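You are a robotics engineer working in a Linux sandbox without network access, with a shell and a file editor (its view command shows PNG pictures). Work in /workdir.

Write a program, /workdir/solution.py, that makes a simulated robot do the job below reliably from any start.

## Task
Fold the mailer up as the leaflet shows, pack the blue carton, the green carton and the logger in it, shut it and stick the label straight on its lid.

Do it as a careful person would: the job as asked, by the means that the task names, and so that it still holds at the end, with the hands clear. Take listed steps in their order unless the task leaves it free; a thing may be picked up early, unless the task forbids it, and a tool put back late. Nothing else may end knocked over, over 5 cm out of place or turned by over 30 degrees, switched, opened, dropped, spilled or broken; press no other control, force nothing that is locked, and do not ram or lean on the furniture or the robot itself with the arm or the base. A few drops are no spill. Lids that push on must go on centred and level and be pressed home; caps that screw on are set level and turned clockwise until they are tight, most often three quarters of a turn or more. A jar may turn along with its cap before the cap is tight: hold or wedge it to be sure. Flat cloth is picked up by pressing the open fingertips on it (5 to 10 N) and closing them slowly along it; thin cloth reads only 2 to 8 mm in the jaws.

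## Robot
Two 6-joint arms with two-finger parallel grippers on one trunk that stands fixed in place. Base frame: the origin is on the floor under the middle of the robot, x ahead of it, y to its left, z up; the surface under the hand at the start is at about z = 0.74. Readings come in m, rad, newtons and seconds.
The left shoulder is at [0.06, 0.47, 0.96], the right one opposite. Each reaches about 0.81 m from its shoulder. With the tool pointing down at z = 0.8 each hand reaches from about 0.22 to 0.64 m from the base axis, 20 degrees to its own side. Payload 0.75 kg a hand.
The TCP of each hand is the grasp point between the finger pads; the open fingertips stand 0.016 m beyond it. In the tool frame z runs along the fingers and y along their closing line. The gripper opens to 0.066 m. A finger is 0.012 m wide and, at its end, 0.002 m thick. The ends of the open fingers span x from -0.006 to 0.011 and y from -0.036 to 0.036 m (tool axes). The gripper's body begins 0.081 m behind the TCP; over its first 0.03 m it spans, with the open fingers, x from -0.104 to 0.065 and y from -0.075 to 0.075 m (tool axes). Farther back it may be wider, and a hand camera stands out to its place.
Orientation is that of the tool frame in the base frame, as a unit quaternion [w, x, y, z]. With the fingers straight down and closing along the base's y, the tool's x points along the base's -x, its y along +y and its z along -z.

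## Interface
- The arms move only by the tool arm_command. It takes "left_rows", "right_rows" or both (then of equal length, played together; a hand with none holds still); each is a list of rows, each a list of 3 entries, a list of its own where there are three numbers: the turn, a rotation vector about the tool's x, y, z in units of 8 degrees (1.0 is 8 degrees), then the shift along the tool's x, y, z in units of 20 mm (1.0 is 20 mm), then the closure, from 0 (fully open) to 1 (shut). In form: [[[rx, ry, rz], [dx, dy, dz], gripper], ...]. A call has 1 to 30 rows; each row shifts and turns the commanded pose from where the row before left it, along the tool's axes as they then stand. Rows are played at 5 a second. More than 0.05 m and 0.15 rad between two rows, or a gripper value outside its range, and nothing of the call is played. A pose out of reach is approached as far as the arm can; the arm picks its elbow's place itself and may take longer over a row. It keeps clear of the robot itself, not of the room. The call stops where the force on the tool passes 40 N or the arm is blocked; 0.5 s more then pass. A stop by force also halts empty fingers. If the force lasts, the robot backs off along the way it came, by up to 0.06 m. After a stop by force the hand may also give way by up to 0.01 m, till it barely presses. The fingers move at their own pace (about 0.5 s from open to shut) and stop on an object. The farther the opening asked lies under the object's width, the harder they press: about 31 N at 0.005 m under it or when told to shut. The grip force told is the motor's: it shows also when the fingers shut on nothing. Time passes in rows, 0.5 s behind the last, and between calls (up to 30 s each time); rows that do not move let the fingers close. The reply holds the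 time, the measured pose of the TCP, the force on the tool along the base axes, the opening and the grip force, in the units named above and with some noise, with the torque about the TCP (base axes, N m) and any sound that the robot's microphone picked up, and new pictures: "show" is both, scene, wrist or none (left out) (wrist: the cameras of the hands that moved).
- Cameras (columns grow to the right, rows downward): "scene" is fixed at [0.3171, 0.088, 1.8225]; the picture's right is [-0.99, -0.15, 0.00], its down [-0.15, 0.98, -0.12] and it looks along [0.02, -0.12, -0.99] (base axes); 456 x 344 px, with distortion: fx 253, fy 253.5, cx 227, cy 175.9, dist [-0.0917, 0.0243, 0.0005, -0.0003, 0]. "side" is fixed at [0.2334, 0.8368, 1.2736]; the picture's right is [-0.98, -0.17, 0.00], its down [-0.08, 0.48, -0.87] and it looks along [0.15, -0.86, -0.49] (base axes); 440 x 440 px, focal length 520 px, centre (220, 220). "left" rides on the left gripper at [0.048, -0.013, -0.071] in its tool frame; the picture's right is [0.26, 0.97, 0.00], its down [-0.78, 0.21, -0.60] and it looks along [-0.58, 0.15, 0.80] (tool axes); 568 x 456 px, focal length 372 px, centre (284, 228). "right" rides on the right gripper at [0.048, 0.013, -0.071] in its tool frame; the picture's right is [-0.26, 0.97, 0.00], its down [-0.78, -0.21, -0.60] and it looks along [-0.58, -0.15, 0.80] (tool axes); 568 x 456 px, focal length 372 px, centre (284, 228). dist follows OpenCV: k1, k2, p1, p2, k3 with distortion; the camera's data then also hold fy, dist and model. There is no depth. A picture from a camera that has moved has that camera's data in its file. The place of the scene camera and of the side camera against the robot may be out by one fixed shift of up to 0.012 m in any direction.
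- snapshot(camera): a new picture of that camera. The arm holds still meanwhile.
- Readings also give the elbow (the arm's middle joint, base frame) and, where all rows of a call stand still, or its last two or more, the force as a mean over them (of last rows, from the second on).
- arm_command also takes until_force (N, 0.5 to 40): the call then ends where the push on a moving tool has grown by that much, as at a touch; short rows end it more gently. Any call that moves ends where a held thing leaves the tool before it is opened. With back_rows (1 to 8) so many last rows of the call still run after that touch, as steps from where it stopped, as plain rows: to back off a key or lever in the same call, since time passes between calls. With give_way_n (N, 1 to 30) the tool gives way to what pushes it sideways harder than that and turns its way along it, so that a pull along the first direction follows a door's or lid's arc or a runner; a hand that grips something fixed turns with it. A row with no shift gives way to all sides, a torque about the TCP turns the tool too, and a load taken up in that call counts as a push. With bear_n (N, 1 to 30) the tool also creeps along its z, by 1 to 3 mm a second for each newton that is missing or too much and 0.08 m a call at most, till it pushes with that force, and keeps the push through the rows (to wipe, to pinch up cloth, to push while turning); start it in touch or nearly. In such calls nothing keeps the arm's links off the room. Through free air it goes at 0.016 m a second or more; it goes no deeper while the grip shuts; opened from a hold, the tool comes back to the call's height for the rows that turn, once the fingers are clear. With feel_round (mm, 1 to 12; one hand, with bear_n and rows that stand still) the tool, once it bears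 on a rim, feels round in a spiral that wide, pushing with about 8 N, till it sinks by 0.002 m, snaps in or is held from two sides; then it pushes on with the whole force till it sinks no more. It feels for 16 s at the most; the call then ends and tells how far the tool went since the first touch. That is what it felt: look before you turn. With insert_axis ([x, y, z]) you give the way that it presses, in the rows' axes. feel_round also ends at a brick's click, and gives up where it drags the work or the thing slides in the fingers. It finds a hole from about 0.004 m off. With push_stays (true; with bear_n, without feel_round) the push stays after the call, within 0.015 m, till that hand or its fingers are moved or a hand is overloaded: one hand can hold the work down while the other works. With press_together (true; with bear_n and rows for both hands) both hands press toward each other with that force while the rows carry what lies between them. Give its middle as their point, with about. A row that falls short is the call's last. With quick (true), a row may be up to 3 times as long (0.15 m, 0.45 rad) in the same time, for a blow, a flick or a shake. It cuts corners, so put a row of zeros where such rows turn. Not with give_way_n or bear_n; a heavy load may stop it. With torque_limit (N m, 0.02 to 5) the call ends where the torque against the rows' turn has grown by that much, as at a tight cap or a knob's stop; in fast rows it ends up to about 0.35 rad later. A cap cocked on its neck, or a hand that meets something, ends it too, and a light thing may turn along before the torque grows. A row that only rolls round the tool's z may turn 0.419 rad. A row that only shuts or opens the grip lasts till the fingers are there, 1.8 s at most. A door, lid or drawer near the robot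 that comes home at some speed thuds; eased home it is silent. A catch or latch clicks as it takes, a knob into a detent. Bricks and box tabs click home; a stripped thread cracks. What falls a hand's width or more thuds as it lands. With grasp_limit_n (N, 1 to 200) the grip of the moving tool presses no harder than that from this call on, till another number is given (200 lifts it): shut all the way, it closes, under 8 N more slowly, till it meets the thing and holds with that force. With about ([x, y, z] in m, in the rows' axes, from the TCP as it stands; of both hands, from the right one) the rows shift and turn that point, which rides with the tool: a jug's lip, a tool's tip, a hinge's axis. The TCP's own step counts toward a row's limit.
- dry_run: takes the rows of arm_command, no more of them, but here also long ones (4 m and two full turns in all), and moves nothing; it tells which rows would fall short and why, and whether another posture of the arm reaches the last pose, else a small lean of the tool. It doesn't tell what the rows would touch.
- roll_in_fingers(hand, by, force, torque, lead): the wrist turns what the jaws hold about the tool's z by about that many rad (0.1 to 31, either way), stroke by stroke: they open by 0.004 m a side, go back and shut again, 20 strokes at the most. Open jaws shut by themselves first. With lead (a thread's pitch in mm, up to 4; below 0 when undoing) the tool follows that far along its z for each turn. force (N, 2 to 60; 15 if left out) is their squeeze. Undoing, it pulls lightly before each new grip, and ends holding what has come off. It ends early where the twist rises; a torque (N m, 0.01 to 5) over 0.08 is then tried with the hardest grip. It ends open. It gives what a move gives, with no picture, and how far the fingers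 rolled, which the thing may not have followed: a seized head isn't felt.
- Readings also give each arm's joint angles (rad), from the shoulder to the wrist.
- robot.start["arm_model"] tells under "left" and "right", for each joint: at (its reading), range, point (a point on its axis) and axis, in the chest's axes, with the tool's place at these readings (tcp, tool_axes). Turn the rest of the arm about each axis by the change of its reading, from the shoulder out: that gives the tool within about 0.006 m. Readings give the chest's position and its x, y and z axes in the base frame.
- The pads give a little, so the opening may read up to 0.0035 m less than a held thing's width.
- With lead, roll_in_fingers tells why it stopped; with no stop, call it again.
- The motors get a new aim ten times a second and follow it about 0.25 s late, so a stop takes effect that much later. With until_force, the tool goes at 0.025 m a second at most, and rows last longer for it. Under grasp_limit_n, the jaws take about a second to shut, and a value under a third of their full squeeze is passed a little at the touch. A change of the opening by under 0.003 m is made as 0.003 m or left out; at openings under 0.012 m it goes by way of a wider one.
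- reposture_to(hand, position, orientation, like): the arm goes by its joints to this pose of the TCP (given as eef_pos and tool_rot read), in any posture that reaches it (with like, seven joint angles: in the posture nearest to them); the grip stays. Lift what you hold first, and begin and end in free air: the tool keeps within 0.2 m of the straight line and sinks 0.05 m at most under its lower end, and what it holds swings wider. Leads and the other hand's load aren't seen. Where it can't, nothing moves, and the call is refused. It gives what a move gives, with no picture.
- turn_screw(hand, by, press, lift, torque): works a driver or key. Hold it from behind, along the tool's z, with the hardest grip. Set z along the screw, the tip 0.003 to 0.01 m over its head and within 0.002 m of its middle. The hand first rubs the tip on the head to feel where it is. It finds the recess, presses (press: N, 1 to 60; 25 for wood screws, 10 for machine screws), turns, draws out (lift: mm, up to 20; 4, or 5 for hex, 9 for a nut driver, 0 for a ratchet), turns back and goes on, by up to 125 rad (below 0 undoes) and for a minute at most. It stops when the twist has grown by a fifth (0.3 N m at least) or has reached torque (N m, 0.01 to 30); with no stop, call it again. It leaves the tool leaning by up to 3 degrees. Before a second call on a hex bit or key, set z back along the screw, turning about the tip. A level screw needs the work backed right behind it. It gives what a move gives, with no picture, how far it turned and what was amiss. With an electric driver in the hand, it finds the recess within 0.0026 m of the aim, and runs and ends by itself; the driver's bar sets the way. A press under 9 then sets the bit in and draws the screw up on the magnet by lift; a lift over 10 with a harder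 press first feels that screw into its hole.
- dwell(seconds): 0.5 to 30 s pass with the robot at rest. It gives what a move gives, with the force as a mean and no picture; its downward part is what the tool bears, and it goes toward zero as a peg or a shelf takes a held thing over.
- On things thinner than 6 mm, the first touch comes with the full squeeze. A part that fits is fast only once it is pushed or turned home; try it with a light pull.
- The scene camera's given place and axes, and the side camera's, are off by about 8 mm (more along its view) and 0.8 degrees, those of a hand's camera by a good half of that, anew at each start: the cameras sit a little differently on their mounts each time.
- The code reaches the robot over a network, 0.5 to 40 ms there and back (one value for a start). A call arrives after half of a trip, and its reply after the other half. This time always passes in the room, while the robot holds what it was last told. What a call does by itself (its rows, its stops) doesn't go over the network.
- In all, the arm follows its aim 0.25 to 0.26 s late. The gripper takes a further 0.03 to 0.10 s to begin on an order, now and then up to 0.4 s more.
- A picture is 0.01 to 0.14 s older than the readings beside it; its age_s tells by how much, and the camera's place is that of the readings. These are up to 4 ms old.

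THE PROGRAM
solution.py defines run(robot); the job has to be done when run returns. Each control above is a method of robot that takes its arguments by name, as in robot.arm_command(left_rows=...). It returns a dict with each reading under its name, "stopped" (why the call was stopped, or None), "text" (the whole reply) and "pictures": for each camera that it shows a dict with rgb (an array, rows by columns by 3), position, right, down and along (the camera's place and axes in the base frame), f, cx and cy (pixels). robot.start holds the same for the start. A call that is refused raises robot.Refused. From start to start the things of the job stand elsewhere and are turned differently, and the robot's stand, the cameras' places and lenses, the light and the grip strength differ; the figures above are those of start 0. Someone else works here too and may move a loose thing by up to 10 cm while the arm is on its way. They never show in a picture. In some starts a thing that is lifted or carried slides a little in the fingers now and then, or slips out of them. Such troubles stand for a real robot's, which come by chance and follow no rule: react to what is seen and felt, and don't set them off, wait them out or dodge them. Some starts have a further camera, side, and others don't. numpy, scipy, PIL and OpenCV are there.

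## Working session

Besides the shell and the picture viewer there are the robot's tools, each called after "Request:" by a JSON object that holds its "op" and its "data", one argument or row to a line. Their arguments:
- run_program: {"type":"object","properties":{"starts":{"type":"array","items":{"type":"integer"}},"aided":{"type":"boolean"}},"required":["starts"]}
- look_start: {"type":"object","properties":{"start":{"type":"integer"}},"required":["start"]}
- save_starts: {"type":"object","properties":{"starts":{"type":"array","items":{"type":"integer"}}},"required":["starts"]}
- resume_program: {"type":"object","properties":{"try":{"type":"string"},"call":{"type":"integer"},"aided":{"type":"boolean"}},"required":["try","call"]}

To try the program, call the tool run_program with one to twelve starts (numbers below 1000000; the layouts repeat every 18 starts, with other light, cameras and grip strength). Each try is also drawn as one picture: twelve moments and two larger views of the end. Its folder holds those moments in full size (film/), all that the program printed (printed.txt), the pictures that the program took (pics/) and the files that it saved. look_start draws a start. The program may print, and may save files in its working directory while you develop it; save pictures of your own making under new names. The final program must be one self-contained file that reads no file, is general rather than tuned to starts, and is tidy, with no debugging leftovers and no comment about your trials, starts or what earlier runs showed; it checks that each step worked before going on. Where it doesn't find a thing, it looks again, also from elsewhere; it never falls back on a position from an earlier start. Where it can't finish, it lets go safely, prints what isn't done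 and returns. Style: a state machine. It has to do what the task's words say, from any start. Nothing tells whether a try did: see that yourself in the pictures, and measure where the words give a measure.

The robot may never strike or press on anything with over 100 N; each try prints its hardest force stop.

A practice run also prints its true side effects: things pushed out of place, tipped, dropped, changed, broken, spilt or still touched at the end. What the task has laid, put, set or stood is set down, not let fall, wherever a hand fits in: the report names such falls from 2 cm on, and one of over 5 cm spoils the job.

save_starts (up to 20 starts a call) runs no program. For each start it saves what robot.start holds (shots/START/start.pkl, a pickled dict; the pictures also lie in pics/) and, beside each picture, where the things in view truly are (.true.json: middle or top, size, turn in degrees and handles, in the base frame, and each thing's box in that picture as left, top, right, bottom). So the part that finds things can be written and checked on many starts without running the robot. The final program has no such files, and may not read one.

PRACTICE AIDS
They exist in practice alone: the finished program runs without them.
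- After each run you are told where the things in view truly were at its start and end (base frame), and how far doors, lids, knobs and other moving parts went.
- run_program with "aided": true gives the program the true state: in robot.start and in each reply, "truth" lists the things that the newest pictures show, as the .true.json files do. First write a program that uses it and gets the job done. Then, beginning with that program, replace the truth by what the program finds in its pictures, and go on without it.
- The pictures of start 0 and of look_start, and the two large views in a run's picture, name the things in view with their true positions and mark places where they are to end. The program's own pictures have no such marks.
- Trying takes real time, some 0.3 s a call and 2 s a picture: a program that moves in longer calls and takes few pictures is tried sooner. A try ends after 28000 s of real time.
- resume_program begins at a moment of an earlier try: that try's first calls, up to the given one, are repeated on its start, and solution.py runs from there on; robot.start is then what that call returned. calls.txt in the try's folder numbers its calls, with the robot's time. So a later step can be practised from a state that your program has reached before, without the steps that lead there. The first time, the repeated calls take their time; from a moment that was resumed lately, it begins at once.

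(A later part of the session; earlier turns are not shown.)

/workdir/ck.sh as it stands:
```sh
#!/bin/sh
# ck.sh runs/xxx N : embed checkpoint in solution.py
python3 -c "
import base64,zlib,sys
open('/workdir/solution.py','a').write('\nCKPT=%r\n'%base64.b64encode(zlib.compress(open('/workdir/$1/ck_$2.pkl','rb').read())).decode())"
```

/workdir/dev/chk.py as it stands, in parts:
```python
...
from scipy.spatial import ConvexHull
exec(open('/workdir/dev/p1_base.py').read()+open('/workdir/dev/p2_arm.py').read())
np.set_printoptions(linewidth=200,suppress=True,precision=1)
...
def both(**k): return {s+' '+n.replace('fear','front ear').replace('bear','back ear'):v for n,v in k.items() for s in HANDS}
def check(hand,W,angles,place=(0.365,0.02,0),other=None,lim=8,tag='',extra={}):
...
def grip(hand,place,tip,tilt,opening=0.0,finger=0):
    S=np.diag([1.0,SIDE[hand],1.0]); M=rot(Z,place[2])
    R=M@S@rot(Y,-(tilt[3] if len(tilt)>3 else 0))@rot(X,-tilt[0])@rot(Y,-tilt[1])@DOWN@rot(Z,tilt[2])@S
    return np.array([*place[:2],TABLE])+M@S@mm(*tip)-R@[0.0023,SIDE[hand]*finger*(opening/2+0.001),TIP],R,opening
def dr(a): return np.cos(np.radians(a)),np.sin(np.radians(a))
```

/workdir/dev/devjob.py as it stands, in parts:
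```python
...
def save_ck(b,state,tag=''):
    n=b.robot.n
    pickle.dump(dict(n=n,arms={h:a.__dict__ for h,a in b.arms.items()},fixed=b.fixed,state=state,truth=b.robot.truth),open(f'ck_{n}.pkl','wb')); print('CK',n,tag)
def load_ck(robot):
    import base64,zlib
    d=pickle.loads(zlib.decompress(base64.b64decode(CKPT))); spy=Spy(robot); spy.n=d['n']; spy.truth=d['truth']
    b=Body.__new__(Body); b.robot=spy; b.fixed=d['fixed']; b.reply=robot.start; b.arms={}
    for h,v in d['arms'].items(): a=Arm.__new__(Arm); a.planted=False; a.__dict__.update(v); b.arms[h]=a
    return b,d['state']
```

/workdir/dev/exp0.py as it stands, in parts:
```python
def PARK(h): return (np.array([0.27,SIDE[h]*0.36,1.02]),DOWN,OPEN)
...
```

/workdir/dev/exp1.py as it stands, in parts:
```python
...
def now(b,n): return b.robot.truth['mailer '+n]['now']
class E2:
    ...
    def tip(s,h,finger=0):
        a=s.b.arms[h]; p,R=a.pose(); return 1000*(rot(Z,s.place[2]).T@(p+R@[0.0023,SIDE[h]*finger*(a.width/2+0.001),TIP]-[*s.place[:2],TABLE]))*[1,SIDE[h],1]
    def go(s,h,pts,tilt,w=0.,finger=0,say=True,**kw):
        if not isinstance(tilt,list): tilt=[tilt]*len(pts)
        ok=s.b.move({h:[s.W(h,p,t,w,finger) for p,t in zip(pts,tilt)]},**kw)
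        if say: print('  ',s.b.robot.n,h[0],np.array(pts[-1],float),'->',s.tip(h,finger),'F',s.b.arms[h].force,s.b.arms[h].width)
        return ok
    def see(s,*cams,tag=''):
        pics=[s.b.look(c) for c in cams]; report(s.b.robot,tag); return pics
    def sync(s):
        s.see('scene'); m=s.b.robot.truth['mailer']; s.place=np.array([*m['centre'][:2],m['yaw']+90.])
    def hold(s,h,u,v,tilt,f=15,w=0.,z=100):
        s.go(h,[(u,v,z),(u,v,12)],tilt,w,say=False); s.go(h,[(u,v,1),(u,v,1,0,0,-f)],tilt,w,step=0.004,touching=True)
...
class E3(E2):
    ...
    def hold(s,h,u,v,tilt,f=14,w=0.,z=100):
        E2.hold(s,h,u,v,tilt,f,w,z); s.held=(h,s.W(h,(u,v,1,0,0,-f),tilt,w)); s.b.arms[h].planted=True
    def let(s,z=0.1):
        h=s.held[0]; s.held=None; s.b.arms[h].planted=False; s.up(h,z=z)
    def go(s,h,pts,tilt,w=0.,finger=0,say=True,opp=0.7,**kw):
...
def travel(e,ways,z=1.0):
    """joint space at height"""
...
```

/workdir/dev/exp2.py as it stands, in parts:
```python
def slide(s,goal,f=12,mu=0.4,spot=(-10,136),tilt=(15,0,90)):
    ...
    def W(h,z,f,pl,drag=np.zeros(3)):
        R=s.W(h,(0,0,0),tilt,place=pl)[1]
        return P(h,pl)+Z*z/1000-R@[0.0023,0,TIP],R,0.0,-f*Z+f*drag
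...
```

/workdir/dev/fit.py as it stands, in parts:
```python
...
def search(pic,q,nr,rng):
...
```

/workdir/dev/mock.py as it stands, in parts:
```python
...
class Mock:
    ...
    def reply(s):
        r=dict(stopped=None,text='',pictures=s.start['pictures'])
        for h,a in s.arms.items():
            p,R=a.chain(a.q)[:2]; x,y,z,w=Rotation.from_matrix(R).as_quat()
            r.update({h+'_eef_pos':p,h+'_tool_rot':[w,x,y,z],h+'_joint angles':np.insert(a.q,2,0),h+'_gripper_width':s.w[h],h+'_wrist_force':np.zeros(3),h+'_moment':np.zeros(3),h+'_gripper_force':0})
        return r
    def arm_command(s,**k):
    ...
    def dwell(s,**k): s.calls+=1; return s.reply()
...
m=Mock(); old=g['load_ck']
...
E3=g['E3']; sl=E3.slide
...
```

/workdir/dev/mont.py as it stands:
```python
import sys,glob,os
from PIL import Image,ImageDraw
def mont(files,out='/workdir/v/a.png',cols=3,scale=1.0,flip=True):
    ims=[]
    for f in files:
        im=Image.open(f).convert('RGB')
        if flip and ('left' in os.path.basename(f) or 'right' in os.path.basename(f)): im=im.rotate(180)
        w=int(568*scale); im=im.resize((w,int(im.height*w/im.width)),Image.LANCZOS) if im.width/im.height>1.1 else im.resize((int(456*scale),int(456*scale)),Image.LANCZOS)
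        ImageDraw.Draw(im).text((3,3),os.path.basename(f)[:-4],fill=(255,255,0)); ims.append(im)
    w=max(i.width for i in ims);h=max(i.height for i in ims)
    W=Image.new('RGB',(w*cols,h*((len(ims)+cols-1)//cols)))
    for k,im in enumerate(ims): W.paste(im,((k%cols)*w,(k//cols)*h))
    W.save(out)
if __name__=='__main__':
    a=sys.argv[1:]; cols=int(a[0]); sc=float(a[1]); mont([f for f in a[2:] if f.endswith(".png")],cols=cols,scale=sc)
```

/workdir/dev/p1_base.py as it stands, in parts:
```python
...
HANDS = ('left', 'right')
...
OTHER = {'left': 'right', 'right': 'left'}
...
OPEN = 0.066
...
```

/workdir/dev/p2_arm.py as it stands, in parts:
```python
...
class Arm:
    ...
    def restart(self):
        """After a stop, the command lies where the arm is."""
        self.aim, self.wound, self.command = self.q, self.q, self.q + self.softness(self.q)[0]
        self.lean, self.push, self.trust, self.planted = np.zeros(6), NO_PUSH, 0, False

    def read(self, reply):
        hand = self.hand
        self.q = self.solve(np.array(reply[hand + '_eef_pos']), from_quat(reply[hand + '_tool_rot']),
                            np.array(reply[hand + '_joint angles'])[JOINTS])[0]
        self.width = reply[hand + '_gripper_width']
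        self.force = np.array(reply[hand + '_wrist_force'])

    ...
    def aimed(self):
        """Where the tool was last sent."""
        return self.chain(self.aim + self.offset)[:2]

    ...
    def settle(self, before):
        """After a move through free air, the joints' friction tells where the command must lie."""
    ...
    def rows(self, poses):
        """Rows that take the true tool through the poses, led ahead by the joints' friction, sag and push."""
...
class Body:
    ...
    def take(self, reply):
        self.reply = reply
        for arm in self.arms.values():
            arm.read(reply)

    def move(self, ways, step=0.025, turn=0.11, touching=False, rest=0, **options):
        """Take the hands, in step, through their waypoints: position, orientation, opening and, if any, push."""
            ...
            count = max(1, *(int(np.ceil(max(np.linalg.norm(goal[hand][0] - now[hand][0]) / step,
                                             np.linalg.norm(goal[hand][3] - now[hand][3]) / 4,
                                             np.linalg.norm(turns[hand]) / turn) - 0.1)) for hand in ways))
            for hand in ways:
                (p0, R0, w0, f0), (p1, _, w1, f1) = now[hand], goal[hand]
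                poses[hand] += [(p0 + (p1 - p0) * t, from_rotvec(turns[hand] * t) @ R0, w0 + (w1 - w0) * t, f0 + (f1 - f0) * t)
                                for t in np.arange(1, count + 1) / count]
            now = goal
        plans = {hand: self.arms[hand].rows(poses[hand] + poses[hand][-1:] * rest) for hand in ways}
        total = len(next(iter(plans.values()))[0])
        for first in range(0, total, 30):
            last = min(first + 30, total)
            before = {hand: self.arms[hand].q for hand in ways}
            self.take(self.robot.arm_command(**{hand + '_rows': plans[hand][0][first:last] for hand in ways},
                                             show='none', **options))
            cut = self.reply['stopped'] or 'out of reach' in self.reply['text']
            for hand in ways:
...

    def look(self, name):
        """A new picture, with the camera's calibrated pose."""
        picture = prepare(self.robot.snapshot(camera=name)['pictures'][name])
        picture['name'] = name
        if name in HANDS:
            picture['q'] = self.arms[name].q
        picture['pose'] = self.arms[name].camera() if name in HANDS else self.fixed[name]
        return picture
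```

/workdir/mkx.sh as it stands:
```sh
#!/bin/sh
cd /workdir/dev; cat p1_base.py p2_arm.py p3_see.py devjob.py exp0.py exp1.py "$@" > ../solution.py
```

Request:
{"op": "resume_program", "data": {
  "try": "047_start17",
  "call": 241,
  "aided": true
}}

```text
start 17: the program ran to its end; ended at 423 s after 49 calls; force stops 0; side effects: none; picture: runs/051_start17/film.png
truly, at the start (base frame, m): mailer middle [0.34, 0.048, 0.741], turned -90.0 degrees; blue carton middle [0.439, 0.474, 0.763], turned -26.0 degrees; mailer inside top [0.344, 0.048, 0.743], turned -90.0 degrees; green carton middle [0.406, 0.407, 0.758], turned -26.0 degrees; logger middle [0.374, 0.342, 0.757], turned -26.0 degrees; label middle [0.359, -0.316, 0.815], turned -83.0 degrees; mailer front wall middle [0.258, 0.048, 0.741], turned to -0.0 degrees (shut 90.0, open 0.0); mailer right front ear middle [0.26, -0.068, 0.741], turned to -0.0 degrees (shut 90.0, open 0.0); mailer right outer wall middle [0.34, -0.075, 0.741], turned to -0.0 degrees (shut 90.0, open 0.0); mailer right wall top middle [0.34, -0.106, 0.741], turned to 0.0 degrees (shut 90.0, open 0.0); mailer back wall middle [0.421, 0.049, 0.741], turned to -0.0 degrees (shut 90.0, open 0.0); mailer right inner wall middle [0.34, -0.136, 0.741], turned to 0.0 degrees (shut 90.0, open 0.0); mailer right back ear middle [0.42, -0.067, 0.741], turned to 0.0 degrees (shut 90.0, open 0.0); mailer left front ear middle [0.259, 0.164, 0.741], turned to -0.0 degrees (shut 90.0, open 0.0); mailer left outer wall middle [0.339, 0.172, 0.741], turned to -0.0 degrees (shut 90.0, open 0.0); mailer left wall top middle [0.339, 0.203, 0.741], turned to 0.0 degrees (shut 90.0, open 0.0)
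truly, at the end (base frame, m): mailer middle [0.367, 0.021, 0.741], turned -90.0 degrees; blue carton middle [0.439, 0.474, 0.763], turned -26.0 degrees; mailer inside top [0.371, 0.021, 0.743], turned -90.0 degrees; green carton middle [0.406, 0.407, 0.758], turned -26.0 degrees; logger middle [0.374, 0.342, 0.757], turned -26.0 degrees; label middle [0.359, -0.316, 0.815], turned -83.0 degrees; mailer left wall top middle [0.368, 0.114, 0.797], turned to 76.9 degrees (shut 90.0, open 0.0); mailer right lid wing middle [0.435, -0.084, 0.849], turned to -1.3 degrees (shut 90.0, open 0.0); mailer left front ear middle [0.337, 0.114, 0.768], turned to 89.5 degrees (shut 90.0, open 0.0); mailer left inner wall middle [0.368, 0.11, 0.771], turned to 102.2 degrees (shut 90.0, open 0.0); mailer left outer wall middle [0.368, 0.117, 0.769], turned to 89.6 degrees (shut 90.0, open 0.0); mailer left lid wing middle [0.436, 0.125, 0.849], turned to 0.3 degrees (shut 90.0, open 0.0); mailer front wall middle [0.312, 0.021, 0.769], turned to 89.0 degrees (shut 90.0, open 0.0); mailer right back ear middle [0.402, -0.081, 0.77], turned to 67.2 degrees (shut 90.0, open 0.0); mailer right front ear middle [0.333, -0.081, 0.768], turned to 66.3 degrees (shut 90.0, open 0.0); mailer tuck flap middle [0.441, 0.02, 0.924], turned to 14.4 degrees (shut 90.0, open 0.0)
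truly, parts that move: mailer front wall turns from 90 (shut) to 0 (open) degrees: -0 at the start, -0 to 89 on the way, 89 at the end; mailer right front ear turns from 90 (shut) to 0 (open) degrees: -0 at the start, -0 to 77.5 on the way, 66.3 at the end; mailer right outer wall turns from 90 (shut) to 0 (open) degrees: -0 at the start, -0 to 5 on the way, 0.8 at the end; mailer right wall top turns from 90 (shut) to 0 (open) degrees: 0 at the start, 0 to 0.1 on the way, 0 at the end; mailer back wall turns from 90 (shut) to 0 (open) degrees: -0 at the start, -0 to 72.2 on the way, 72 at the end; mailer right inner wall turns from 90 (shut) to 0 (open) degrees: 0 at the start, 0 to 0.4 on the way, 0.3 at the end; mailer right back ear turns from 90 (shut) to 0 (open) degrees: 0 at the start, 0 to 78.9 on the way, 67.2 at the end; mailer left front ear turns from 90 (shut) to 0 (open) degrees: -0 at the start, -0 to 105.2 on the way, 89.5 at the end
 2.9 110.1  40.5] [ 2.9 -3.2 24.1]
[268]  Lfear=88 Linner=1 Louter=70 Ltop=22 Rbear=70 Rfear=69 Rwing=-7 Router=5 | [0.366, 0.022, 0.749] -1.0 tilt 4
   269 l [-16.   78.1  95.5   0.   -2.6  -1.5] -> [-18.3  76.5  95.7] F [-3.7  6.6  3.6] w51.7 | H [  3.  109.7  40.6] [ 3.5 -1.6 24.4]
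[270]  Lbear=90 Lfear=90 Linner=3 Louter=90 Ltop=28 Rbear=70 Rfear=69 Rwing=-6 Router=5 | [0.366, 0.022, 0.748] -1.0 tilt 4
   271 l [-16.   53.8  67.2   0.   -1.5  -3. ] -> [-17.4  54.7  66.4] F [-4.9  6.4  5.3] w48.8 | H [  3.  109.9  40.6] [-1.4 -6.  23.2]
[272]  Lbear=90 Lfear=90 Linner=9 Louter=90 Ltop=77 Rbear=67 Rfear=66 Rwing=-7 Router=3 | [0.366, 0.022, 0.745] -1.0 tilt 2
   > 273 left hand out of reach, approached as far as the arm can: row 1 (row 1: the arm can't take that pose from this posture; short by 0.005 m and 0.035 rad)
   273 l [-16.   56.2  40.7   0.   -0.4  -2.6] -> [-16.7  54.6  62.8] F [-4.4  6.2  3.8] w48.9 | H [  3.  109.8  40.6] [-1.1 -5.9 23.6]
CUT
[274]  Lbear=90 Lfear=90 Linner=9 Louter=90 Ltop=80 Rbear=66 Rfear=66 Rwing=-7 Router=2 | [0.366, 0.022, 0.744] -1.0 tilt 1
   > 275 stopped in row 6 (left hand): the held thing left the tool; the commanded pose is now the measured one
   275 l [-16.   69.5  27.6   0.    0.   -1.5] -> [-12.1  71.9  25.6] F [0.  0.4 1.5] w25.5 | H [  3.2 110.2  40.6] [0.  0.5 5.1]
CUT
[276]  Lbear=90 Lfear=90 Linner=53 Louter=90 Ltop=99 Rbear=65 Rfear=66 Rwing=-7 Router=1 | [0.367, 0.022, 0.741] -1.0 tilt 0
   277 l [-16.   80.9  23.5   0.    0.   -0.5] -> [-12.   80.   26.5] F [ 5.3 -7.9 -1.5] w17.5 | H [  4.6 109.6  41.4] [0.9 0.8 2.4]
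[278]  Lbear=89 Lfear=89 Linner=76 Louter=89 Ltop=88 Rbear=67 Rfear=67 Rwing=-5 Router=1 | [0.367, 0.021, 0.741] -1.0 tilt 0
   279 l [-16.   86.8  23. ] -> [-12.7  84.2  27.6] F [ 3.  -6.9  0.7] w12.2 | H [  4.8 109.3  41.6] [2.3 0.5 3. ]
[280]  Lbear=90 Lfear=90 Linner=102 Louter=90 Ltop=71 Rbear=67 Rfear=68 Rwing=-4 Router=1 | [0.367, 0.021, 0.741] 0.0 tilt 0
0.0083 30.8
[283]  Lbear=90 Lfear=90 Linner=108 Louter=90 Ltop=72 Rbear=67 Rfear=68 Rwing=-3 Router=1 | [0.367, 0.021, 0.741] 0.0 tilt 0
CK 283 
[285]  Lbear=90 Lfear=90 Linner=103 Louter=90 Ltop=76 Rbear=67 Rfear=68 Rwing=-3 Router=1 | [0.367, 0.021, 0.741] 0.0 tilt 0
[289]  front=89 Lbear=90 Lfear=90 Linner=102 Louter=90 Ltop=77 Rbear=67 Rfear=66 Rwing=-1 Router=1 | [0.367, 0.021, 0.741] 0.0 tilt 0
[290]  front=89 Lfear=90 Linner=102 Louter=90 Ltop=77 Rbear=67 Rfear=66 Rwing=-1 tuck=14 | [0.367, 0.021, 0.741] 0.0 tilt 0
CK 290
```

```bash
cd /workdir && head -36 runs/051_start17/printed.txt | cut -c1-170; grep -i -c click runs/051_start17/printed.txt; python3 dev/mont.py 3 0.8 $(ls runs/051_start17/pics/*right.png | sed -n '1p;3p;7p') $(ls runs/051_start17/pics/*left.png | tail -3)
```

```text
   242 l [-16. 125.  96.   0.  -2.   0.] -> [-16.7 123.2  97.3] F [-4.3  5.7  1.5] w51.7 | H [-12.3  49.9   2.2] [-2.1 -3.8 24.3]
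   243 l [-16.   60.8  80.6   0.   -1.5  -2.6] -> [-17.8  59.2  80. ] F [-4.5  4.1  3.8] w45.7 | H [-12.3  49.9   2.1] [ 2.4  2.4 26.1]
[244]  back=72 front=74 Lbear=102 Lfear=103 Linner=13 Louter=94 Ltop=42 Rbear=79 Rfear=78 | [0.365, 0.021, 0.741] -1.0 tilt 0
   246 l [-16.   98.2 100.    0.   -3.   -0. ] -> [-18.2  93.6 101.5] F [ 5.8 -5.3 -4.9] w51.7 | H [-12.3  49.9   2.2] [-1.3 -2.7 22.5]
   247 l [-16. 150.  92.] -> [-16.3 149.3  92.2] F [ 6.1 -4.2 -4.8] w51.7 | H [-12.3  49.9   2.1] [ 1.2  3.2 26.4]
[249]  back=72 front=74 Lbear=79 Lfear=81 Linner=2 Louter=53 Ltop=22 Rbear=79 Rfear=78 | [0.365, 0.021, 0.741] -1.0 tilt 0
[250]  front=74 Lbear=79 Lfear=81 Linner=2 Louter=53 Ltop=22 Rbear=79 Rfear=78 | [0.365, 0.021, 0.741] -1.0 tilt 0
   251 r [  4.3  99.5 113.6   0.    0.    0. ] -> [  7.  100.4 113.8] F [ 8.   9.1 -1.9] w52.0
   252 r [ 4.3 99.5 61.6  0.   0.   0. ] -> [  5.4 100.6  61.5] F [1.  0.9 2.5] w52.0
[253]  Lbear=79 Lfear=81 Linner=2 Louter=53 Ltop=22 Rbear=79 Rfear=78 | [0.365, 0.021, 0.741] -1.0 tilt 0
CK 253 
   254 r [ 4.3 99.5 53.6  0.   0.  -4. ] -> [  4.2 102.5  51.3] F [-0.4 -1.9  8.1] w51.7
      [ 31.  102.6  52.4] [-22.6 102.5  50.2]
[255]  Lfear=81 Linner=2 Louter=53 Ltop=22 Rbear=78 Rfear=77 | [0.365, 0.021, 0.741] -1.0 tilt 0
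   256 r [  4.2  99.5  52.9   0.    0.  -10. ] -> [  4.3 102.5  50.5] F [ 1.2 -1.3 15.7] w49.3
      [ 29.9 102.4  51.7] [-21.4 102.5  49.3]
[257]  Lfear=81 Linner=1 Louter=53 Ltop=22 Rbear=78 Rfear=77 | [0.365, 0.022, 0.741] -1.0 tilt 0
   258 r [  3.9  99.5  51.4   0.    0.  -16. ] -> [  3.5 103.9  48. ] F [ 3.6  1.8 22.5] w42.4
      [ 25.7 103.8  49.2] [-18.6 103.9  46.7]
[259]  Lfear=81 Linner=1 Louter=53 Ltop=22 Rbear=78 Rfear=76 Router=2 | [0.365, 0.022, 0.744] -1.0 tilt 1
   260 r [  3.6  99.5  48.8   0.    0.  -20. ] -> [  2.8 106.5  44. ] F [ 3.6 -0.4 28.3] w33.8
      [ 20.7 106.4  45.3] [-15.  106.6  42.7]
[261]  Lfear=82 Linner=1 Louter=50 Ltop=22 Rbear=74 Rfear=73 Rwing=-2 Router=3 | [0.365, 0.022, 0.745] -1.0 tilt 2
   262 r [  3.2  99.5  46.4   0.    0.  -22. ] -> [  2.3 108.3  40.8] F [ 2.6  0.1 31.2] w27.8
      [ 17.2 108.2  42. ] [-12.5 108.4  39.6]
[263]  Lfear=85 Linner=1 Louter=49 Ltop=22 Rbear=72 Rfear=71 Rwing=-8 Router=4 | [0.366, 0.022, 0.747] -1.0 tilt 3
   264 r [  3.1  99.5  44.9   0.    0.  -22. ] -> [  2.8 109.8  40.6] F [ 2.4 -1.  27. ] w28.2
      [ 17.8 109.8  42.1] [-12.2 109.8  39.1]
[265]  Lfear=86 Linner=1 Louter=49 Ltop=22 Rbear=71 Rfear=70 Rwing=-7 Router=5 | [0.366, 0.022, 0.748] -1.0 tilt 4
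[266]  Lfear=86 Linner=1 Louter=49 Ltop=22 Rbear=71 Rfear=70 Rwing=-7 Router=5 | [0.366, 0.022, 0.748] -1.0 tilt 4
CK 266 
   267 l [-16. 112.  96.   0.  -2.  -1.] -> [-17.2 110.2  96.2] F [-4.3  4.2  2.8] w51.7 | H [  2.9 110.1  40.5] [ 2.9 -3.2 24.1]
[268]  Lfear=88 Linner=1 Louter=70 Ltop=22 Rbear=70 Rfear=69 Rwing=-7 Router=5 | [0.366, 0.022, 0.749] -1.0 tilt 4
   269 l [-16.   78.1  95.5   0.   -2.6  -1.5] -> [-18.3  76.5  95.7] F [-3.7  6.6  3.6] w51.7 | H [  3.  109.7  40.6] [ 3.5 -1.6 24.4]
[270]  Lbear=90 Lfear=90 Linner=3 Louter=90 Ltop=28 Rbear=70 Rfear=69 Rwing=-6 Router=5 | [0.366, 0.022, 0.748] -1.0 tilt 4
   271 l [-16.   53.8  67.2   0.   -1.5  -3. ] -> [-17.4  54.7  66.4] F [-4.9  6.4  5.3] w48.8 | H [  3.  109.9  40.6] [-1.4 -6.  23.2]
0
```

View /workdir/v/a.png

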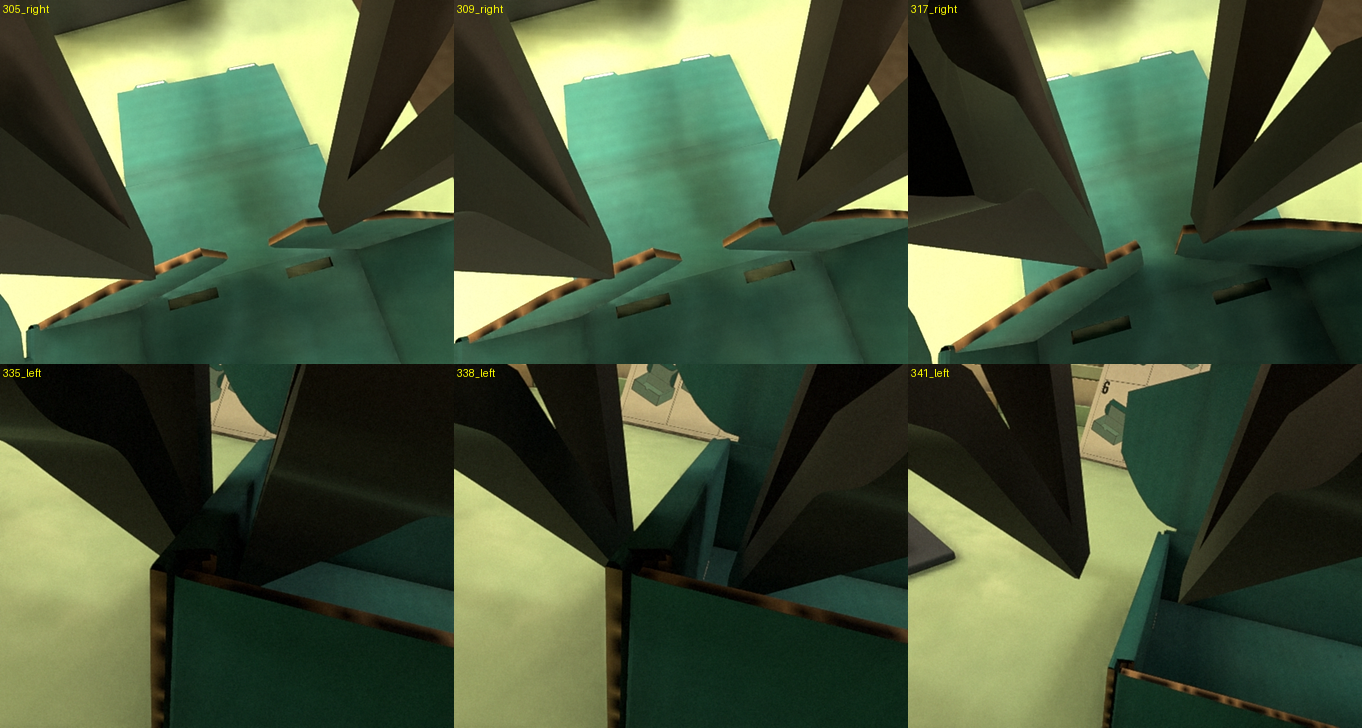

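```bash
cd /workdir && cat > dev/e30.py <<'EOF'
def run(robot):
    b,place=load_ck(robot); e=E3(b,place); h='left'; T=(10,10,90)
    print([k for k in robot.start.keys() if 'left' not in k and 'right' not in k])
    e.travel({'right':PARK('right'),h:e.W(h,(-5,92,110),T)})
    e.go(h,[(-5,92,66)],T); e.see('scene','side',h)
    for F in (4,10,16,24):
        e.go(h,[(-5,92,58,0,0,-F)],T,touching=True,step=0.003,rest=2); e.see('side')
    print(b.reply['text'])
    e.go(h,[(-5,92,58),(-5,92,120)],T,touching=True); e.travel({h:PARK(h)}); e.see('scene','side',h)
EOF
./mkx.sh exp2.py e30.py && ./ck.sh runs/051_start17 290 && python3 dev/mock.py
```

```text
mock ok 18 calls 76 rows
```

Request:
{"op": "resume_program", "data": {
  "try": "051_start17",
  "call": 290,
  "aided": true
}}

```text
start 17: the program ran to its end; ended at 443 s after 18 calls; force stops 0; side effects: none; picture: runs/052_start17/film.png
truly, at the start (base frame, m): mailer middle [0.34, 0.048, 0.741], turned -90.0 degrees; blue carton middle [0.439, 0.474, 0.763], turned -26.0 degrees; mailer inside top [0.344, 0.048, 0.743], turned -90.0 degrees; green carton middle [0.406, 0.407, 0.758], turned -26.0 degrees; logger middle [0.374, 0.342, 0.757], turned -26.0 degrees; label middle [0.359, -0.316, 0.815], turned -83.0 degrees; mailer front wall middle [0.258, 0.048, 0.741], turned to -0.0 degrees (shut 90.0, open 0.0); mailer right front ear middle [0.26, -0.068, 0.741], turned to -0.0 degrees (shut 90.0, open 0.0); mailer right outer wall middle [0.34, -0.075, 0.741], turned to -0.0 degrees (shut 90.0, open 0.0); mailer right wall top middle [0.34, -0.106, 0.741], turned to 0.0 degrees (shut 90.0, open 0.0); mailer back wall middle [0.421, 0.049, 0.741], turned to -0.0 degrees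 (shut 90.0, open 0.0); mailer right inner wall middle [0.34, -0.136, 0.741], turned to 0.0 degrees (shut 90.0, open 0.0); mailer right back ear middle [0.42, -0.067, 0.741], turned to 0.0 degrees (shut 90.0, open 0.0); mailer left front ear middle [0.259, 0.164, 0.741], turned to -0.0 degrees (shut 90.0, open 0.0); mailer left outer wall middle [0.339, 0.172, 0.741], turned to -0.0 degrees (shut 90.0, open 0.0); mailer left wall top middle [0.339, 0.203, 0.741], turned to 0.0 degrees (shut 90.0, open 0.0)
truly, at the end (base frame, m): mailer middle [0.367, 0.021, 0.741], turned -90.0 degrees; blue carton middle [0.439, 0.474, 0.763], turned -26.0 degrees; mailer inside top [0.371, 0.021, 0.743], turned -90.0 degrees; green carton middle [0.406, 0.407, 0.758], turned -26.0 degrees; logger middle [0.374, 0.342, 0.757], turned -26.0 degrees; label middle [0.359, -0.316, 0.815], turned -83.0 degrees; label feeder middle [0.397, -0.311, 0.777], turned -83.0 degrees; sample board middle [0.406, 0.407, 0.744], turned -26.0 degrees; mailer left lid wing middle [0.427, 0.125, 0.85], turned to 0.3 degrees (shut 90.0, open 0.0); mailer left wall top middle [0.367, 0.114, 0.797], turned to 82.7 degrees (shut 90.0, open 0.0); mailer right inner wall middle [0.366, -0.164, 0.743], turned to 0.3 degrees (shut 90.0, open 0.0); mailer right lid wing middle [0.426, -0.084, 0.85], turned to -1.3 degrees (shut 90.0, open 0.0); mailer left outer wall middle [0.367, 0.117, 0.769], turned to 89.5 degrees (shut 90.0, open 0.0); mailer left inner wall middle [0.367, 0.11, 0.77], turned to 96.5 degrees (shut 90.0, open 0.0); mailer right wall top middle [0.366, -0.133, 0.742], turned to 0.0 degrees (shut 90.0, open 0.0); mailer right front ear middle [0.333, -0.081, 0.769], turned to 66.3 degrees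 (shut 90.0, open 0.0)
truly, parts that move: mailer front wall turns from 90 (shut) to 0 (open) degrees: -0 at the start, -0 to 89 on the way, 87.6 at the end; mailer right front ear turns from 90 (shut) to 0 (open) degrees: -0 at the start, -0 to 77.5 on the way, 66.3 at the end; mailer right outer wall turns from 90 (shut) to 0 (open) degrees: -0 at the start, -0 to 5 on the way, 0.8 at the end; mailer right wall top turns from 90 (shut) to 0 (open) degrees: 0 at the start, 0 to 0.1 on the way, 0 at the end; mailer back wall turns from 90 (shut) to 0 (open) degrees: -0 at the start, -0 to 87.6 on the way, 87.6 at the end; mailer right inner wall turns from 90 (shut) to 0 (open) degrees: 0 at the start, 0 to 0.4 on the way, 0.3 at the end; mailer right back ear turns from 90 (shut) to 0 (open) degrees: 0 at the start, 0 to 78.9 on the way, 67.2 at the end; mailer left front ear turns from 90 (shut) to 0 (open) degrees: -0 at the start, -0 to 105.2 on the way, 89.4 at the end
['stopped', 'text', 'time_s', 'chest position', 'chest axes', 'taken', 'truth', 'pictures', 'arm_model']
   292 l [-5. 92. 66.] -> [-5.1 92.9 65.6] F [ 0.7 -0.8  3.3] w0.0
[295]  back=83 front=89 Lbear=90 Lfear=90 Linner=102 Louter=90 Ltop=77 lid=-1 Rbear=67 Rfear=66 Rwing=-1 tuck=14 | [0.367, 0.021, 0.741] 0.0 tilt 0
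   296 l [-5. 92. 58.  0.  0. -4.] -> [-5.6 95.1 56.2] F [ 1.6 -1.1  8.2] w0.0
[297]  back=83 front=83 Lbear=89 Lfear=89 Linner=100 Louter=90 Ltop=79 lid=-1 tuck=14 | [0.367, 0.021, 0.741] 0.0 tilt 0
   > 298 heard: click, click
   298 l [ -5.  92.  58.   0.   0. -10.] -> [-5.3 95.8 56.1] F [-2.9  3.  14.8] w0.0
[299]  back=86 front=86 Lbear=89 Lfear=89 Linner=99 Louter=90 Ltop=80 lid=-1 tuck=14 | [0.367, 0.021, 0.743] 0.0 tilt 1
   300 l [ -5.  92.  58.   0.   0. -16.] -> [-5.3 95.9 56. ] F [ 2.6 -3.3 22.3] w0.0
[301]  back=87 front=87 Lbear=89 Lfear=89 Linner=98 Louter=90 Ltop=81 lid=-1 tuck=14 | [0.367, 0.021, 0.742] 0.0 tilt 1
   302 l [ -5.  92.  58.   0.   0. -24.] -> [-5.1 96.9 56. ] F [ 3.  -1.8 31.1] w0.0
[303]  back=88 front=88 Lbear=89 Lfear=89 Linner=96 Louter=90 Ltop=83 lid=-1 tuck=14 | [0.367, 0.021, 0.744] 0.0 tilt 1
time_s: 435.1
left_eef_pos: [0.3614, 0.1284, 0.8128]
left_tool_rot: [0.103, 0.664, 0.741, -0.02]
left_wrist_force: [3.0, -1.8, 31.1]
left_mean force: [2.78, -2.19, 30.29]
left_moment: [-0.13, -0.33, -0.11]
left_gripper_width: 0.0
left_gripper_force: 25.4
left_joint angles: [0.84, 0.457, 0.0, 1.82, 0.028, 0.654, -0.642]
left_elbow: [0.1839, 0.3308, 1.203]
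right_eef_pos: [0.2722, -0.3601, 1.0189]
right_tool_rot: [0.017, -0.029, 0.999, -0.01]
right_wrist_force: [4.6, 3.1, 0.9]
right_mean force: [4.15, 2.6, 0.78]
right_moment: [0.15, -0.07, 0.0]
right_gripper_width: 0.066
right_gripper_force: 0.1
right_joint angles: [0.506, -0.401, 0.0, 2.11, -0.033, 1.412, 0.452]
right_elbow: [0.005, -0.5001, 1.2591]
left joints allow a turn about the tool's z of: [2.443, -3.665]
chest position: [-0.0001, -0.0001, 0.9601]
chest axes: [[1.0, 0.0, 0.0004], [0.0, 1.0, 0.0001], [-0.0004, -0.0001, 1.0]]
   304 l [ -5.  92. 120.] -> [ -4.8  92.5 120.3] F [ 0.   0.2 -5.3] w0.0
[308]  back=88 front=88 Lbear=89 Lfear=89 Linner=96 Louter=90 Ltop=83 lid=-1 Rfear=66 Rwing=-1 tuck=14 | [0.367, 0.021, 0.741] 0.0 tilt 0
```

```bash
cd /workdir
python3 - <<'EOF'
import re
p='/workdir/dev/p2_arm.py'; s=open(p).read()
a=s.index("        plans = {hand: self.arms[hand].rows(poses[hand] + poses[hand][-1:] * rest)"); b=s.index("    def look(self, name):")
s=s[:a]+'''        return self.play({hand: way + way[-1:] * rest for hand, way in poses.items()}, touching, options)

    def play(self, poses, touching, options):
        """Send one row for each pose; go on where a call only ended because a flap gave way between the jaws."""
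        while poses:
            plans = {hand: self.arms[hand].rows(way[:30]) for hand, way in poses.items()}
            before = {hand: self.arms[hand].q for hand in poses}
            self.take(self.robot.arm_command(**{hand + '_rows': plan[0] for hand, plan in plans.items()}, show='none', **options))
            stopped = self.reply['stopped']
            done = min(30, *(len(way) for way in poses.values()))
            gave = re.search(r'row (\\d+).*held thing left', self.reply['text']) if touching else None
            if gave:
                done = min(done, int(gave[1]))
            for hand, way in poses.items():
                arm = self.arms[hand]
                arm.aim, arm.wound, arm.command, arm.lean, arm.push = plans[hand][1][done - 1]
                arm.last, arm.opening = way[done - 1], way[done - 1][2]
            if stopped or 'out of reach' in self.reply['text']:
                pressing = {hand: [arm.last] * 2 for hand, arm in self.arms.items() if arm.planted}
                for hand in HANDS if stopped else poses:
                    self.arms[hand].restart()
                if not gave or (pressing and not self.play(pressing, False, {})):
                    return False
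                for hand in pressing:
                    self.arms[hand].planted = True
                done -= done > 1
            elif not touching and done == max(len(way) for way in poses.values()):
                for hand in poses:
                    if not self.arms[hand].push.any():
                        self.arms[hand].settle(before[hand])
            poses = {hand: way[done:] for hand, way in poses.items() if way[done:]}
        return True

'''+s[b:]
open(p,'w').write(s)
p='/workdir/dev/p1_base.py'; s=open(p).read(); open(p,'w').write('import re\n\n'+s)
EOF
cat > dev/e31.py <<'EOF'
U=-16
def lift(a):
    R=np.interp(a,(0,20,60,90),(114.8,113,98,95)); c,s=dr(a); H=np.interp(a,(20,50),(6,0)); V=np.interp(a,(0,6),(0,1.4))
    return (-6,95.8+R*c+1.4*s,np.interp(a,(0,10),(-1.5,-2))+R*s,0,-H*c-V*s,-H*s+V*c),(np.interp(a,(0,25),(5,22)),np.interp(a,(20,70),(0,10)),0),OPEN,1
def over(b):
    c,s=dr(b); r=np.interp(b,(0,90,180),(38,38,35)); hv=np.interp(b,(20,100),(95.8,89.2)); hz=np.interp(b,(20,100),(62,56))
    v,z=hv-r*s+2.4*c,hz+r*c+2.4*s; L=np.interp(b,(70,90,120,150),(30,25,10,0))
    w=np.clip(((np.interp(b,(60,85),(103,98))-v)/dr(L)[0]-2)/1000,0,OPEN) if b>55 else 0.052
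    return (U,v,z,0,-3*max(c,0)-np.interp(b,(60,90,130),(0,1.5,0)),-3*s-np.interp(b,(120,150),(0,3))),(L,np.interp(b,(0,60,90,120),(10,13,17,24)),0),w,-1
def earpress(tf,tb,F,dz=0,v=100,L=16,rho=(44,35)):
    P=[]
    for sg,t,q in ((-1,tf,rho[0]),(1,tb,rho[1])):
        r=37+(49.6-q)*0.596; c,s=dr(t); P.append(np.array([sg*(54+r*c-q*s),1.4+r*s+q*c]))
    d=P[1]-P[0]; m=(P[0]+P[1])/2
    return (m[0],v,m[1]+dz,0,-F*0.15,-F),(L,0,-90,np.degrees(np.arctan2(d[1],d[0]))),np.linalg.norm(d)/1000-0.002
def sweep(e,h,f,L,look=True,**k):
    P=[f(a) for a in L]; e.go(h,[p[0] for p in P],[p[1] for p in P],[p[2] for p in P],P[0][3],touching=True,step=0.006,opp=0.5,say=look,**k)
    if look: e.see(h)
def raise_side(e,h):
    b=e.b; o=OTHER[h]; HT=(0,3,-90); T=(5,0,0); u=-6
    e.travel({o:e.W(o,(-10,45,110),HT,0.04),h:e.W(h,(u,217,90),T,OPEN,1)})
    e.hold(o,-10,45,HT,16,0.04); e.sync()
    e.go(h,[(u,216,10)],T,OPEN,1,say=False)
    e.go(h,[(u,216,0),(u,216,-1,0,0,-3)],T,OPEN,1,step=0.002,touching=True,say=False); z0=e.tip(h,1)[2]
    e.go(h,[(u,216,z0,0,0,-1),(u,211,z0,0,-2,-1),(u,211,z0,0,-6,0)],T,OPEN,1,step=0.002,touching=True,rest=1,say=False)
    sweep(e,h,lift,[2,4,8,14,20,30,40,50,60,70,80,90,96],False); b.take(b.robot.dwell(seconds=5))
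    e.go(h,[(u,130,88),(u,170,70),(u,190,75),(u,235,85),(u,235,140)],(22,10,0),OPEN,1,step=0.012,say=False); e.let(); e.see(h)
def roll(e,h,first):
    b=e.b; o=OTHER[h]; T=(30,10,0)
    if first:
        tf,tb=now(b,'front wall'),now(b,'back wall')
        def press(t,F,dz=0,v=88,**k):
            p,T,w=earpress(tf+(88-tf)*t,tb+(88-tb)*t,F,dz,v=v); e.go(o,[p],T,w,**k); return e.W(o,p,T,w)
        p,HT,w=earpress(tf,tb,0,70,v=99); e.travel({o:e.W(o,p,HT,w),h:e.W(h,(U,190,120),T,0.052,-1)})
        press(0,0,8,99,say=False); press(0,3,0,99,touching=True,step=0.003); press(0,4,0,86,touching=True,step=0.003); e.see(o)
        for t,F in ((0.1,10),(0.4,15),(0.8,18),(1,18)):
            H=press(t,F,0,86,touching=True,step=0.003); e.see(o)
        e.held=(o,H); b.arms[o].planted=True; e.see('side','scene')
    else:
        HT=(10,0,-90); e.travel({o:e.W(o,(-10,52,110),HT,0.04),h:e.W(h,(U,190,120),T,0.052,-1)}); e.hold(o,-10,52,HT,16,0.04)
    e.go(h,[(U,190,100),(U,185,62)],T,0.052,-1,say=False)
    e.go(h,[(U,150,90),(U,125,94,0,-2,0)],T,0.052,-1,touching=True,step=0.008); e.see(h)
    for L in ([0,15,30,45,60,70,80],[90,100,110,120],[130,140,150,160,170]): sweep(e,h,over,L)
    T=(0,24,0)
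    e.go(h,[(U,92.4,22,0,0,-3)],T,0.0,touching=True,rest=4,grasp_limit_n=12); e.see(h)
    e.go(h,[(U,92.4,19,0,0,-18)],T,0.0,touching=True,rest=3); e.see(h)
    e.go(h,[(U,92.4,22)]*2,T,[0.0,0.03],touching=True,rest=2,grasp_limit_n=200,say=False)
    p,R=b.arms[h].aimed(); b.move({h:[(p-0.08*R[:,2],R,0.03)]}); e.let(); e.see(h,'side'); e.sync(); save_ck(b,e.place)
def run(robot):
    b,place=load_ck(robot); e=E3(b,place); e.sync()
    e.slide(np.array([0.41,0.02,0.]))
    raise_side(e,'right'); raise_side(e,'left'); e.sync(); save_ck(b,e.place)
    roll(e,'left',True); roll(e,'right',False)
EOF
cat > dev/t23.py <<'EOF'
exec(open('/workdir/dev/chk.py').read()); exec(open('/workdir/dev/e31.py').read())
pl=(0.41,0.02,0); h='left'
for t,v,e in ((74,99,79),(88,88,96)):
    p,T,w=earpress(t,t,0,v=v); H=grip('right',pl,p[:3],T,w)
    check('right',H,{'front':t,'back':t,'lid':1,'tuck':15,**both(fear=e,bear=e,outer=50,top=7)},pl,lim=15)
for b in (60,80,100,120,150,175):
        t,T,w,f=over(b); A={'front':88,'back':88,'tuck':15,**both(fear=90,bear=90),h+' outer':90,h+' top':min(b,90),h+' inner':max(b-90,0)}
        check(h,grip(h,pl,t[:3],T,w,f),A,pl,H,tag='%d w%.0f'%(b,w*1000),lim=12)
H=grip('right',pl,(-10,45,2),(0,3,-90),0.04); check('right',H,{'front':75,'back':75,**both(fear=80,bear=80,outer=50,top=7)},pl,lim=15)
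t,T,w,f=lift(96); check(h,grip(h,pl,t[:3],T,w,f),{'front':75,'back':75},pl,H)
EOF
python3 dev/t23.py | sed -E 's/[LR](inner|outer|top|fear|bear):[-0-9]+\[f[^]]*\]//g';  ./mkx.sh exp2.py e31.py && ./ck.sh runs/045_start17 222 && python3 dev/mock.py
```

```text
 r reach 0.479  q [0.2 0.8 2.2]     Rwing:15[body z-66 @197,-114]
 r reach 0.470  q [0.1 0.6 2.3]   lid:11[body z-70 @198,-84]   Rwing:3[body z-78 @203,-95]
60 w47 l reach 0.391  q [0.7 0.3 0.1]      
80 w49 l reach 0.393  q [0.5 0.2 0.4]      
100 w47 l reach 0.404  q [-0.1  0.3  1. ]      
120 w41 l reach 0.420  q [-0.6  0.5  1.4] low 84  tuck:9[d405 z-77 @226,67]    
150 w27 l reach 0.443  q [-0.6  0.7  1.4] low 80  front:9[f-1 z-27 @-109,71] lid:11[d405 z-74 @211,84]    
175 w12 l reach 0.437  q [-0.6  0.6  1.4] low 75  front:7[f-1 z-32 @-109,84] lid:10[d405 z-74 @205,57]  Lwing:10[d405 z-74 @205,91]   
 r reach 0.551  q [-0.   1.1  2.5] low 87  floor:-0[f-1 z14 @-33,-48] front:6[f-1 z-40 @-109,-23] Rinner:7[d405 z-78 @-45,-210]
 l reach 0.448  q [0.2 0.6 0.7]   HAND:4[f-1 z7 @-17,18]
mock ok 94 calls 548 rows
```

```bash
cd /workdir && sed -i 's/np.interp(a,(20,70),(0,10)),0),OPEN,1/np.interp(a,(20,70),(0,10)),0),np.interp(a,(50,90),(OPEN,0.035)),1/; s/(22,10,0),OPEN,1,step=0.012/(22,10,0),0.035,1,step=0.012/; s/L=16,rho/L=20,rho/' dev/e31.py && ./mkx.sh exp2.py e31.py && ./ck.sh runs/045_start17 222 && python3 dev/mock.py
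```

```text
mock ok 94 calls 548 rows
```

Request:
{"op": "resume_program", "data": {
  "try": "045_start17",
  "call": 222,
  "aided": true
}}

```text
start 17: the program ran to its end; ended at 496 s after 91 calls; force stops 0; side effects: none; picture: runs/053_start17/film.png
truly, at the start (base frame, m): mailer middle [0.34, 0.048, 0.741], turned -90.0 degrees; blue carton middle [0.439, 0.474, 0.763], turned -26.0 degrees; mailer inside top [0.344, 0.048, 0.743], turned -90.0 degrees; green carton middle [0.406, 0.407, 0.758], turned -26.0 degrees; logger middle [0.374, 0.342, 0.757], turned -26.0 degrees; label middle [0.359, -0.316, 0.815], turned -83.0 degrees; mailer front wall middle [0.258, 0.048, 0.741], turned to -0.0 degrees (shut 90.0, open 0.0); mailer right front ear middle [0.26, -0.068, 0.741], turned to -0.0 degrees (shut 90.0, open 0.0); mailer right outer wall middle [0.34, -0.075, 0.741], turned to -0.0 degrees (shut 90.0, open 0.0); mailer right wall top middle [0.34, -0.106, 0.741], turned to 0.0 degrees (shut 90.0, open 0.0); mailer back wall middle [0.421, 0.049, 0.741], turned to -0.0 degrees (shut 90.0, open 0.0); mailer right inner wall middle [0.34, -0.136, 0.741], turned to 0.0 degrees (shut 90.0, open 0.0); mailer right back ear middle [0.42, -0.067, 0.741], turned to 0.0 degrees (shut 90.0, open 0.0); mailer left front ear middle [0.259, 0.164, 0.741], turned to -0.0 degrees (shut 90.0, open 0.0); mailer left outer wall middle [0.339, 0.172, 0.741], turned to -0.0 degrees (shut 90.0, open 0.0); mailer left wall top middle [0.339, 0.203, 0.741], turned to 0.0 degrees (shut 90.0, open 0.0)
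truly, at the end (base frame, m): mailer middle [0.41, 0.019, 0.741], turned -91.0 degrees; blue carton middle [0.439, 0.474, 0.763], turned -26.0 degrees; mailer inside top [0.414, 0.019, 0.743], turned -91.0 degrees; green carton middle [0.406, 0.407, 0.758], turned -26.0 degrees; logger middle [0.374, 0.342, 0.757], turned -26.0 degrees; label middle [0.359, -0.316, 0.815], turned -83.0 degrees; mailer right front ear middle [0.371, -0.078, 0.772], turned to 77.5 degrees (shut 90.0, open 0.0); mailer left front ear middle [0.375, 0.116, 0.772], turned to 81.1 degrees (shut 90.0, open 0.0); mailer left lid wing middle [0.493, 0.122, 0.846], turned to 0.3 degrees (shut 90.0, open 0.0); mailer left back ear middle [0.45, 0.116, 0.772], turned to 78.9 degrees (shut 90.0, open 0.0); mailer lid middle [0.491, 0.018, 0.846], turned to -1.3 degrees (shut 90.0, open 0.0); mailer right back ear middle [0.446, -0.078, 0.772], turned to 78.9 degrees (shut 90.0, open 0.0); mailer front wall middle [0.35, 0.02, 0.768], turned to 76.9 degrees (shut 90.0, open 0.0); mailer right outer wall middle [0.408, -0.104, 0.742], turned to 0.5 degrees (shut 90.0, open 0.0); mailer back wall middle [0.471, 0.018, 0.768], turned to 76.3 degrees (shut 90.0, open 0.0); mailer right lid wing middle [0.49, -0.087, 0.846], turned to -1.4 degrees (shut 90.0, open 0.0)
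truly, parts that move: mailer front wall turns from 90 (shut) to 0 (open) degrees: -0 at the start, -0 to 91.8 on the way, 76.9 at the end; mailer right front ear turns from 90 (shut) to 0 (open) degrees: -0 at the start, -0 to 97.2 on the way, 77.5 at the end; mailer right outer wall turns from 90 (shut) to 0 (open) degrees: -0 at the start, -0 to 0.7 on the way, 0.5 at the end; mailer right wall top turns from 90 (shut) to 0 (open) degrees: 0 at the start, -0.5 to 6.5 on the way, 6.5 at the end; mailer back wall turns from 90 (shut) to 0 (open) degrees: -0 at the start, -0 to 88.7 on the way, 76.3 at the end; mailer right inner wall turns from 90 (shut) to 0 (open) degrees: 0 at the start, -1.5 to 0.6 on the way, -1.4 at the end; mailer right back ear turns from 90 (shut) to 0 (open) degrees: 0 at the start, 0 to 104.9 on the way, 78.9 at the end; mailer left front ear turns from 90 (shut) to 0 (open) degrees: -0 at the start, -0 to 88.8 on the way, 81.1 at the end
2 | H [ 2.9 90.9 44.2] [ 7.2  3.7 11.2]
[283]  Lbear=79 Lfear=89 Linner=-2 Ltop=6 Rbear=96 Rfear=91 Rwing=-3 Rtop=6 | [0.412, 0.02, 0.742] 0.0 tilt 0
   284 l [-16.   92.4  19.    0.    0.  -18. ] -> [-16.3  95.7  13.7] F [ 3.9 -3.2 21.1] w2.2 | H [ 1.5 90.8 43.3] [ 4.6  2.5 10.4]
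[285]  Lbear=79 Lfear=86 Linner=-2 Ltop=6 Rbear=96 Rfear=90 Rwing=-4 Rtop=6 | [0.411, 0.02, 0.741] 0.0 tilt 0
[290]  back=89 front=77 Lbear=79 Lfear=81 Ltop=6 lid=-1 Rbear=79 Rfear=78 Rinner=-2 Rwing=-2 Router=1 Rtop=6 tuck=14 | [0.411, 0.021, 0.741] 0.0 tilt 0
[291]  front=77 Lbear=79 Lfear=81 lid=-1 Rbear=79 Rfear=78 Rwing=-2 tuck=14 | [0.411, 0.021, 0.741] 0.0 tilt 0
CK 291 
   294 l [-10.  52.   1.   0.   0. -16.] -> [-11.3  53.9   0.7] F [ 0.9 -0.6 26. ] w40.6
   296 r [-16. 125.  94.   0.  -2.   0.] -> [-20.3 122.5  92.5] F [-5.9 -6.2  2.4] w52.2 | H [-11.3  53.9   0.8] [-5.3  6.2 25. ]
[297]  back=77 front=77 Lbear=79 Lfear=81 Linner=-2 Ltop=6 lid=-1 Rfear=78 Rinner=-1 Rtop=6 tuck=14 | [0.412, 0.021, 0.741] 0.0 tilt 0
   298 r [-16.   53.8  66.5   0.   -1.5  -3. ] -> [-20.7  53.8  59.6] F [-4.5 -7.1  2.8] w50.3 | H [-11.3  53.9   0.8] [-1.1  1.6 25. ]
[299]  back=77 front=77 Lbear=79 Lfear=81 Ltop=6 Rbear=79 Rfear=82 Rtop=6 | [0.412, 0.021, 0.741] 0.0 tilt 0
   300 r [-16.   56.   39.6   0.   -0.4  -2.6] -> [-19.5  57.5  32.9] F [-4.3 -7.9  1.8] w41.3 | H [-11.2  53.9   0.8] [ 1.2 -0.7 26.3]
[301]  back=77 front=76 Lbear=79 Lfear=81 Ltop=6 Rbear=79 Rfear=81 Rtop=6 | [0.412, 0.021, 0.741] 0.0 tilt 0
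   302 r [-16.   80.7  21.6   0.    0.   -3.5] -> [-18.1  83.   17.1] F [ 4.6  8.7 -4.2] w15.1 | H [-11.2  53.9   0.8] [ 0.8 -0.1 26.7]
[303]  back=77 front=76 Lbear=79 Lfear=81 Ltop=6 Rbear=79 Rfear=81 Rtop=6 | [0.412, 0.021, 0.741] 0.0 tilt 0
   304 r [-16.   92.4  22.    0.    0.   -3. ] -> [-18.4  92.1  16.5] F [ 6.  12.2 -3.8] w2.2 | H [-11.3  53.8   0.8] [-0.1 -0.7 26.5]
[305]  back=77 front=75 Lbear=79 Lfear=81 Rbear=79 Rfear=88 Rinner=-1 Rtop=6 | [0.412, 0.021, 0.741] 0.0 tilt 0
   306 r [-16.   92.4  19.    0.    0.  -18. ] -> [-17.3  96.5   9.8] F [ 4.3  6.6 19. ] w3.7 | H [-11.3  53.8   0.7] [ 0.2 -0.8 25.2]
[307]  back=77 front=84 Lbear=79 Lfear=81 Rbear=79 Rfear=81 Rinner=-1 Rtop=6 | [0.412, 0.021, 0.741] 0.0 tilt 0
[312]  back=76 front=77 Lbear=79 Lfear=81 Linner=-1 Ltop=6 lid=-1 Rbear=79 Rfear=78 Rwing=-1 Rtop=6 | [0.41, 0.019, 0.741] -1.0 tilt 0
[313]  back=76 front=77 Lbear=79 Lfear=81 lid=-1 Rbear=79 Rfear=78 Rwing=-1 | [0.41, 0.019, 0.741] -1.0 tilt 0
CK 313
```

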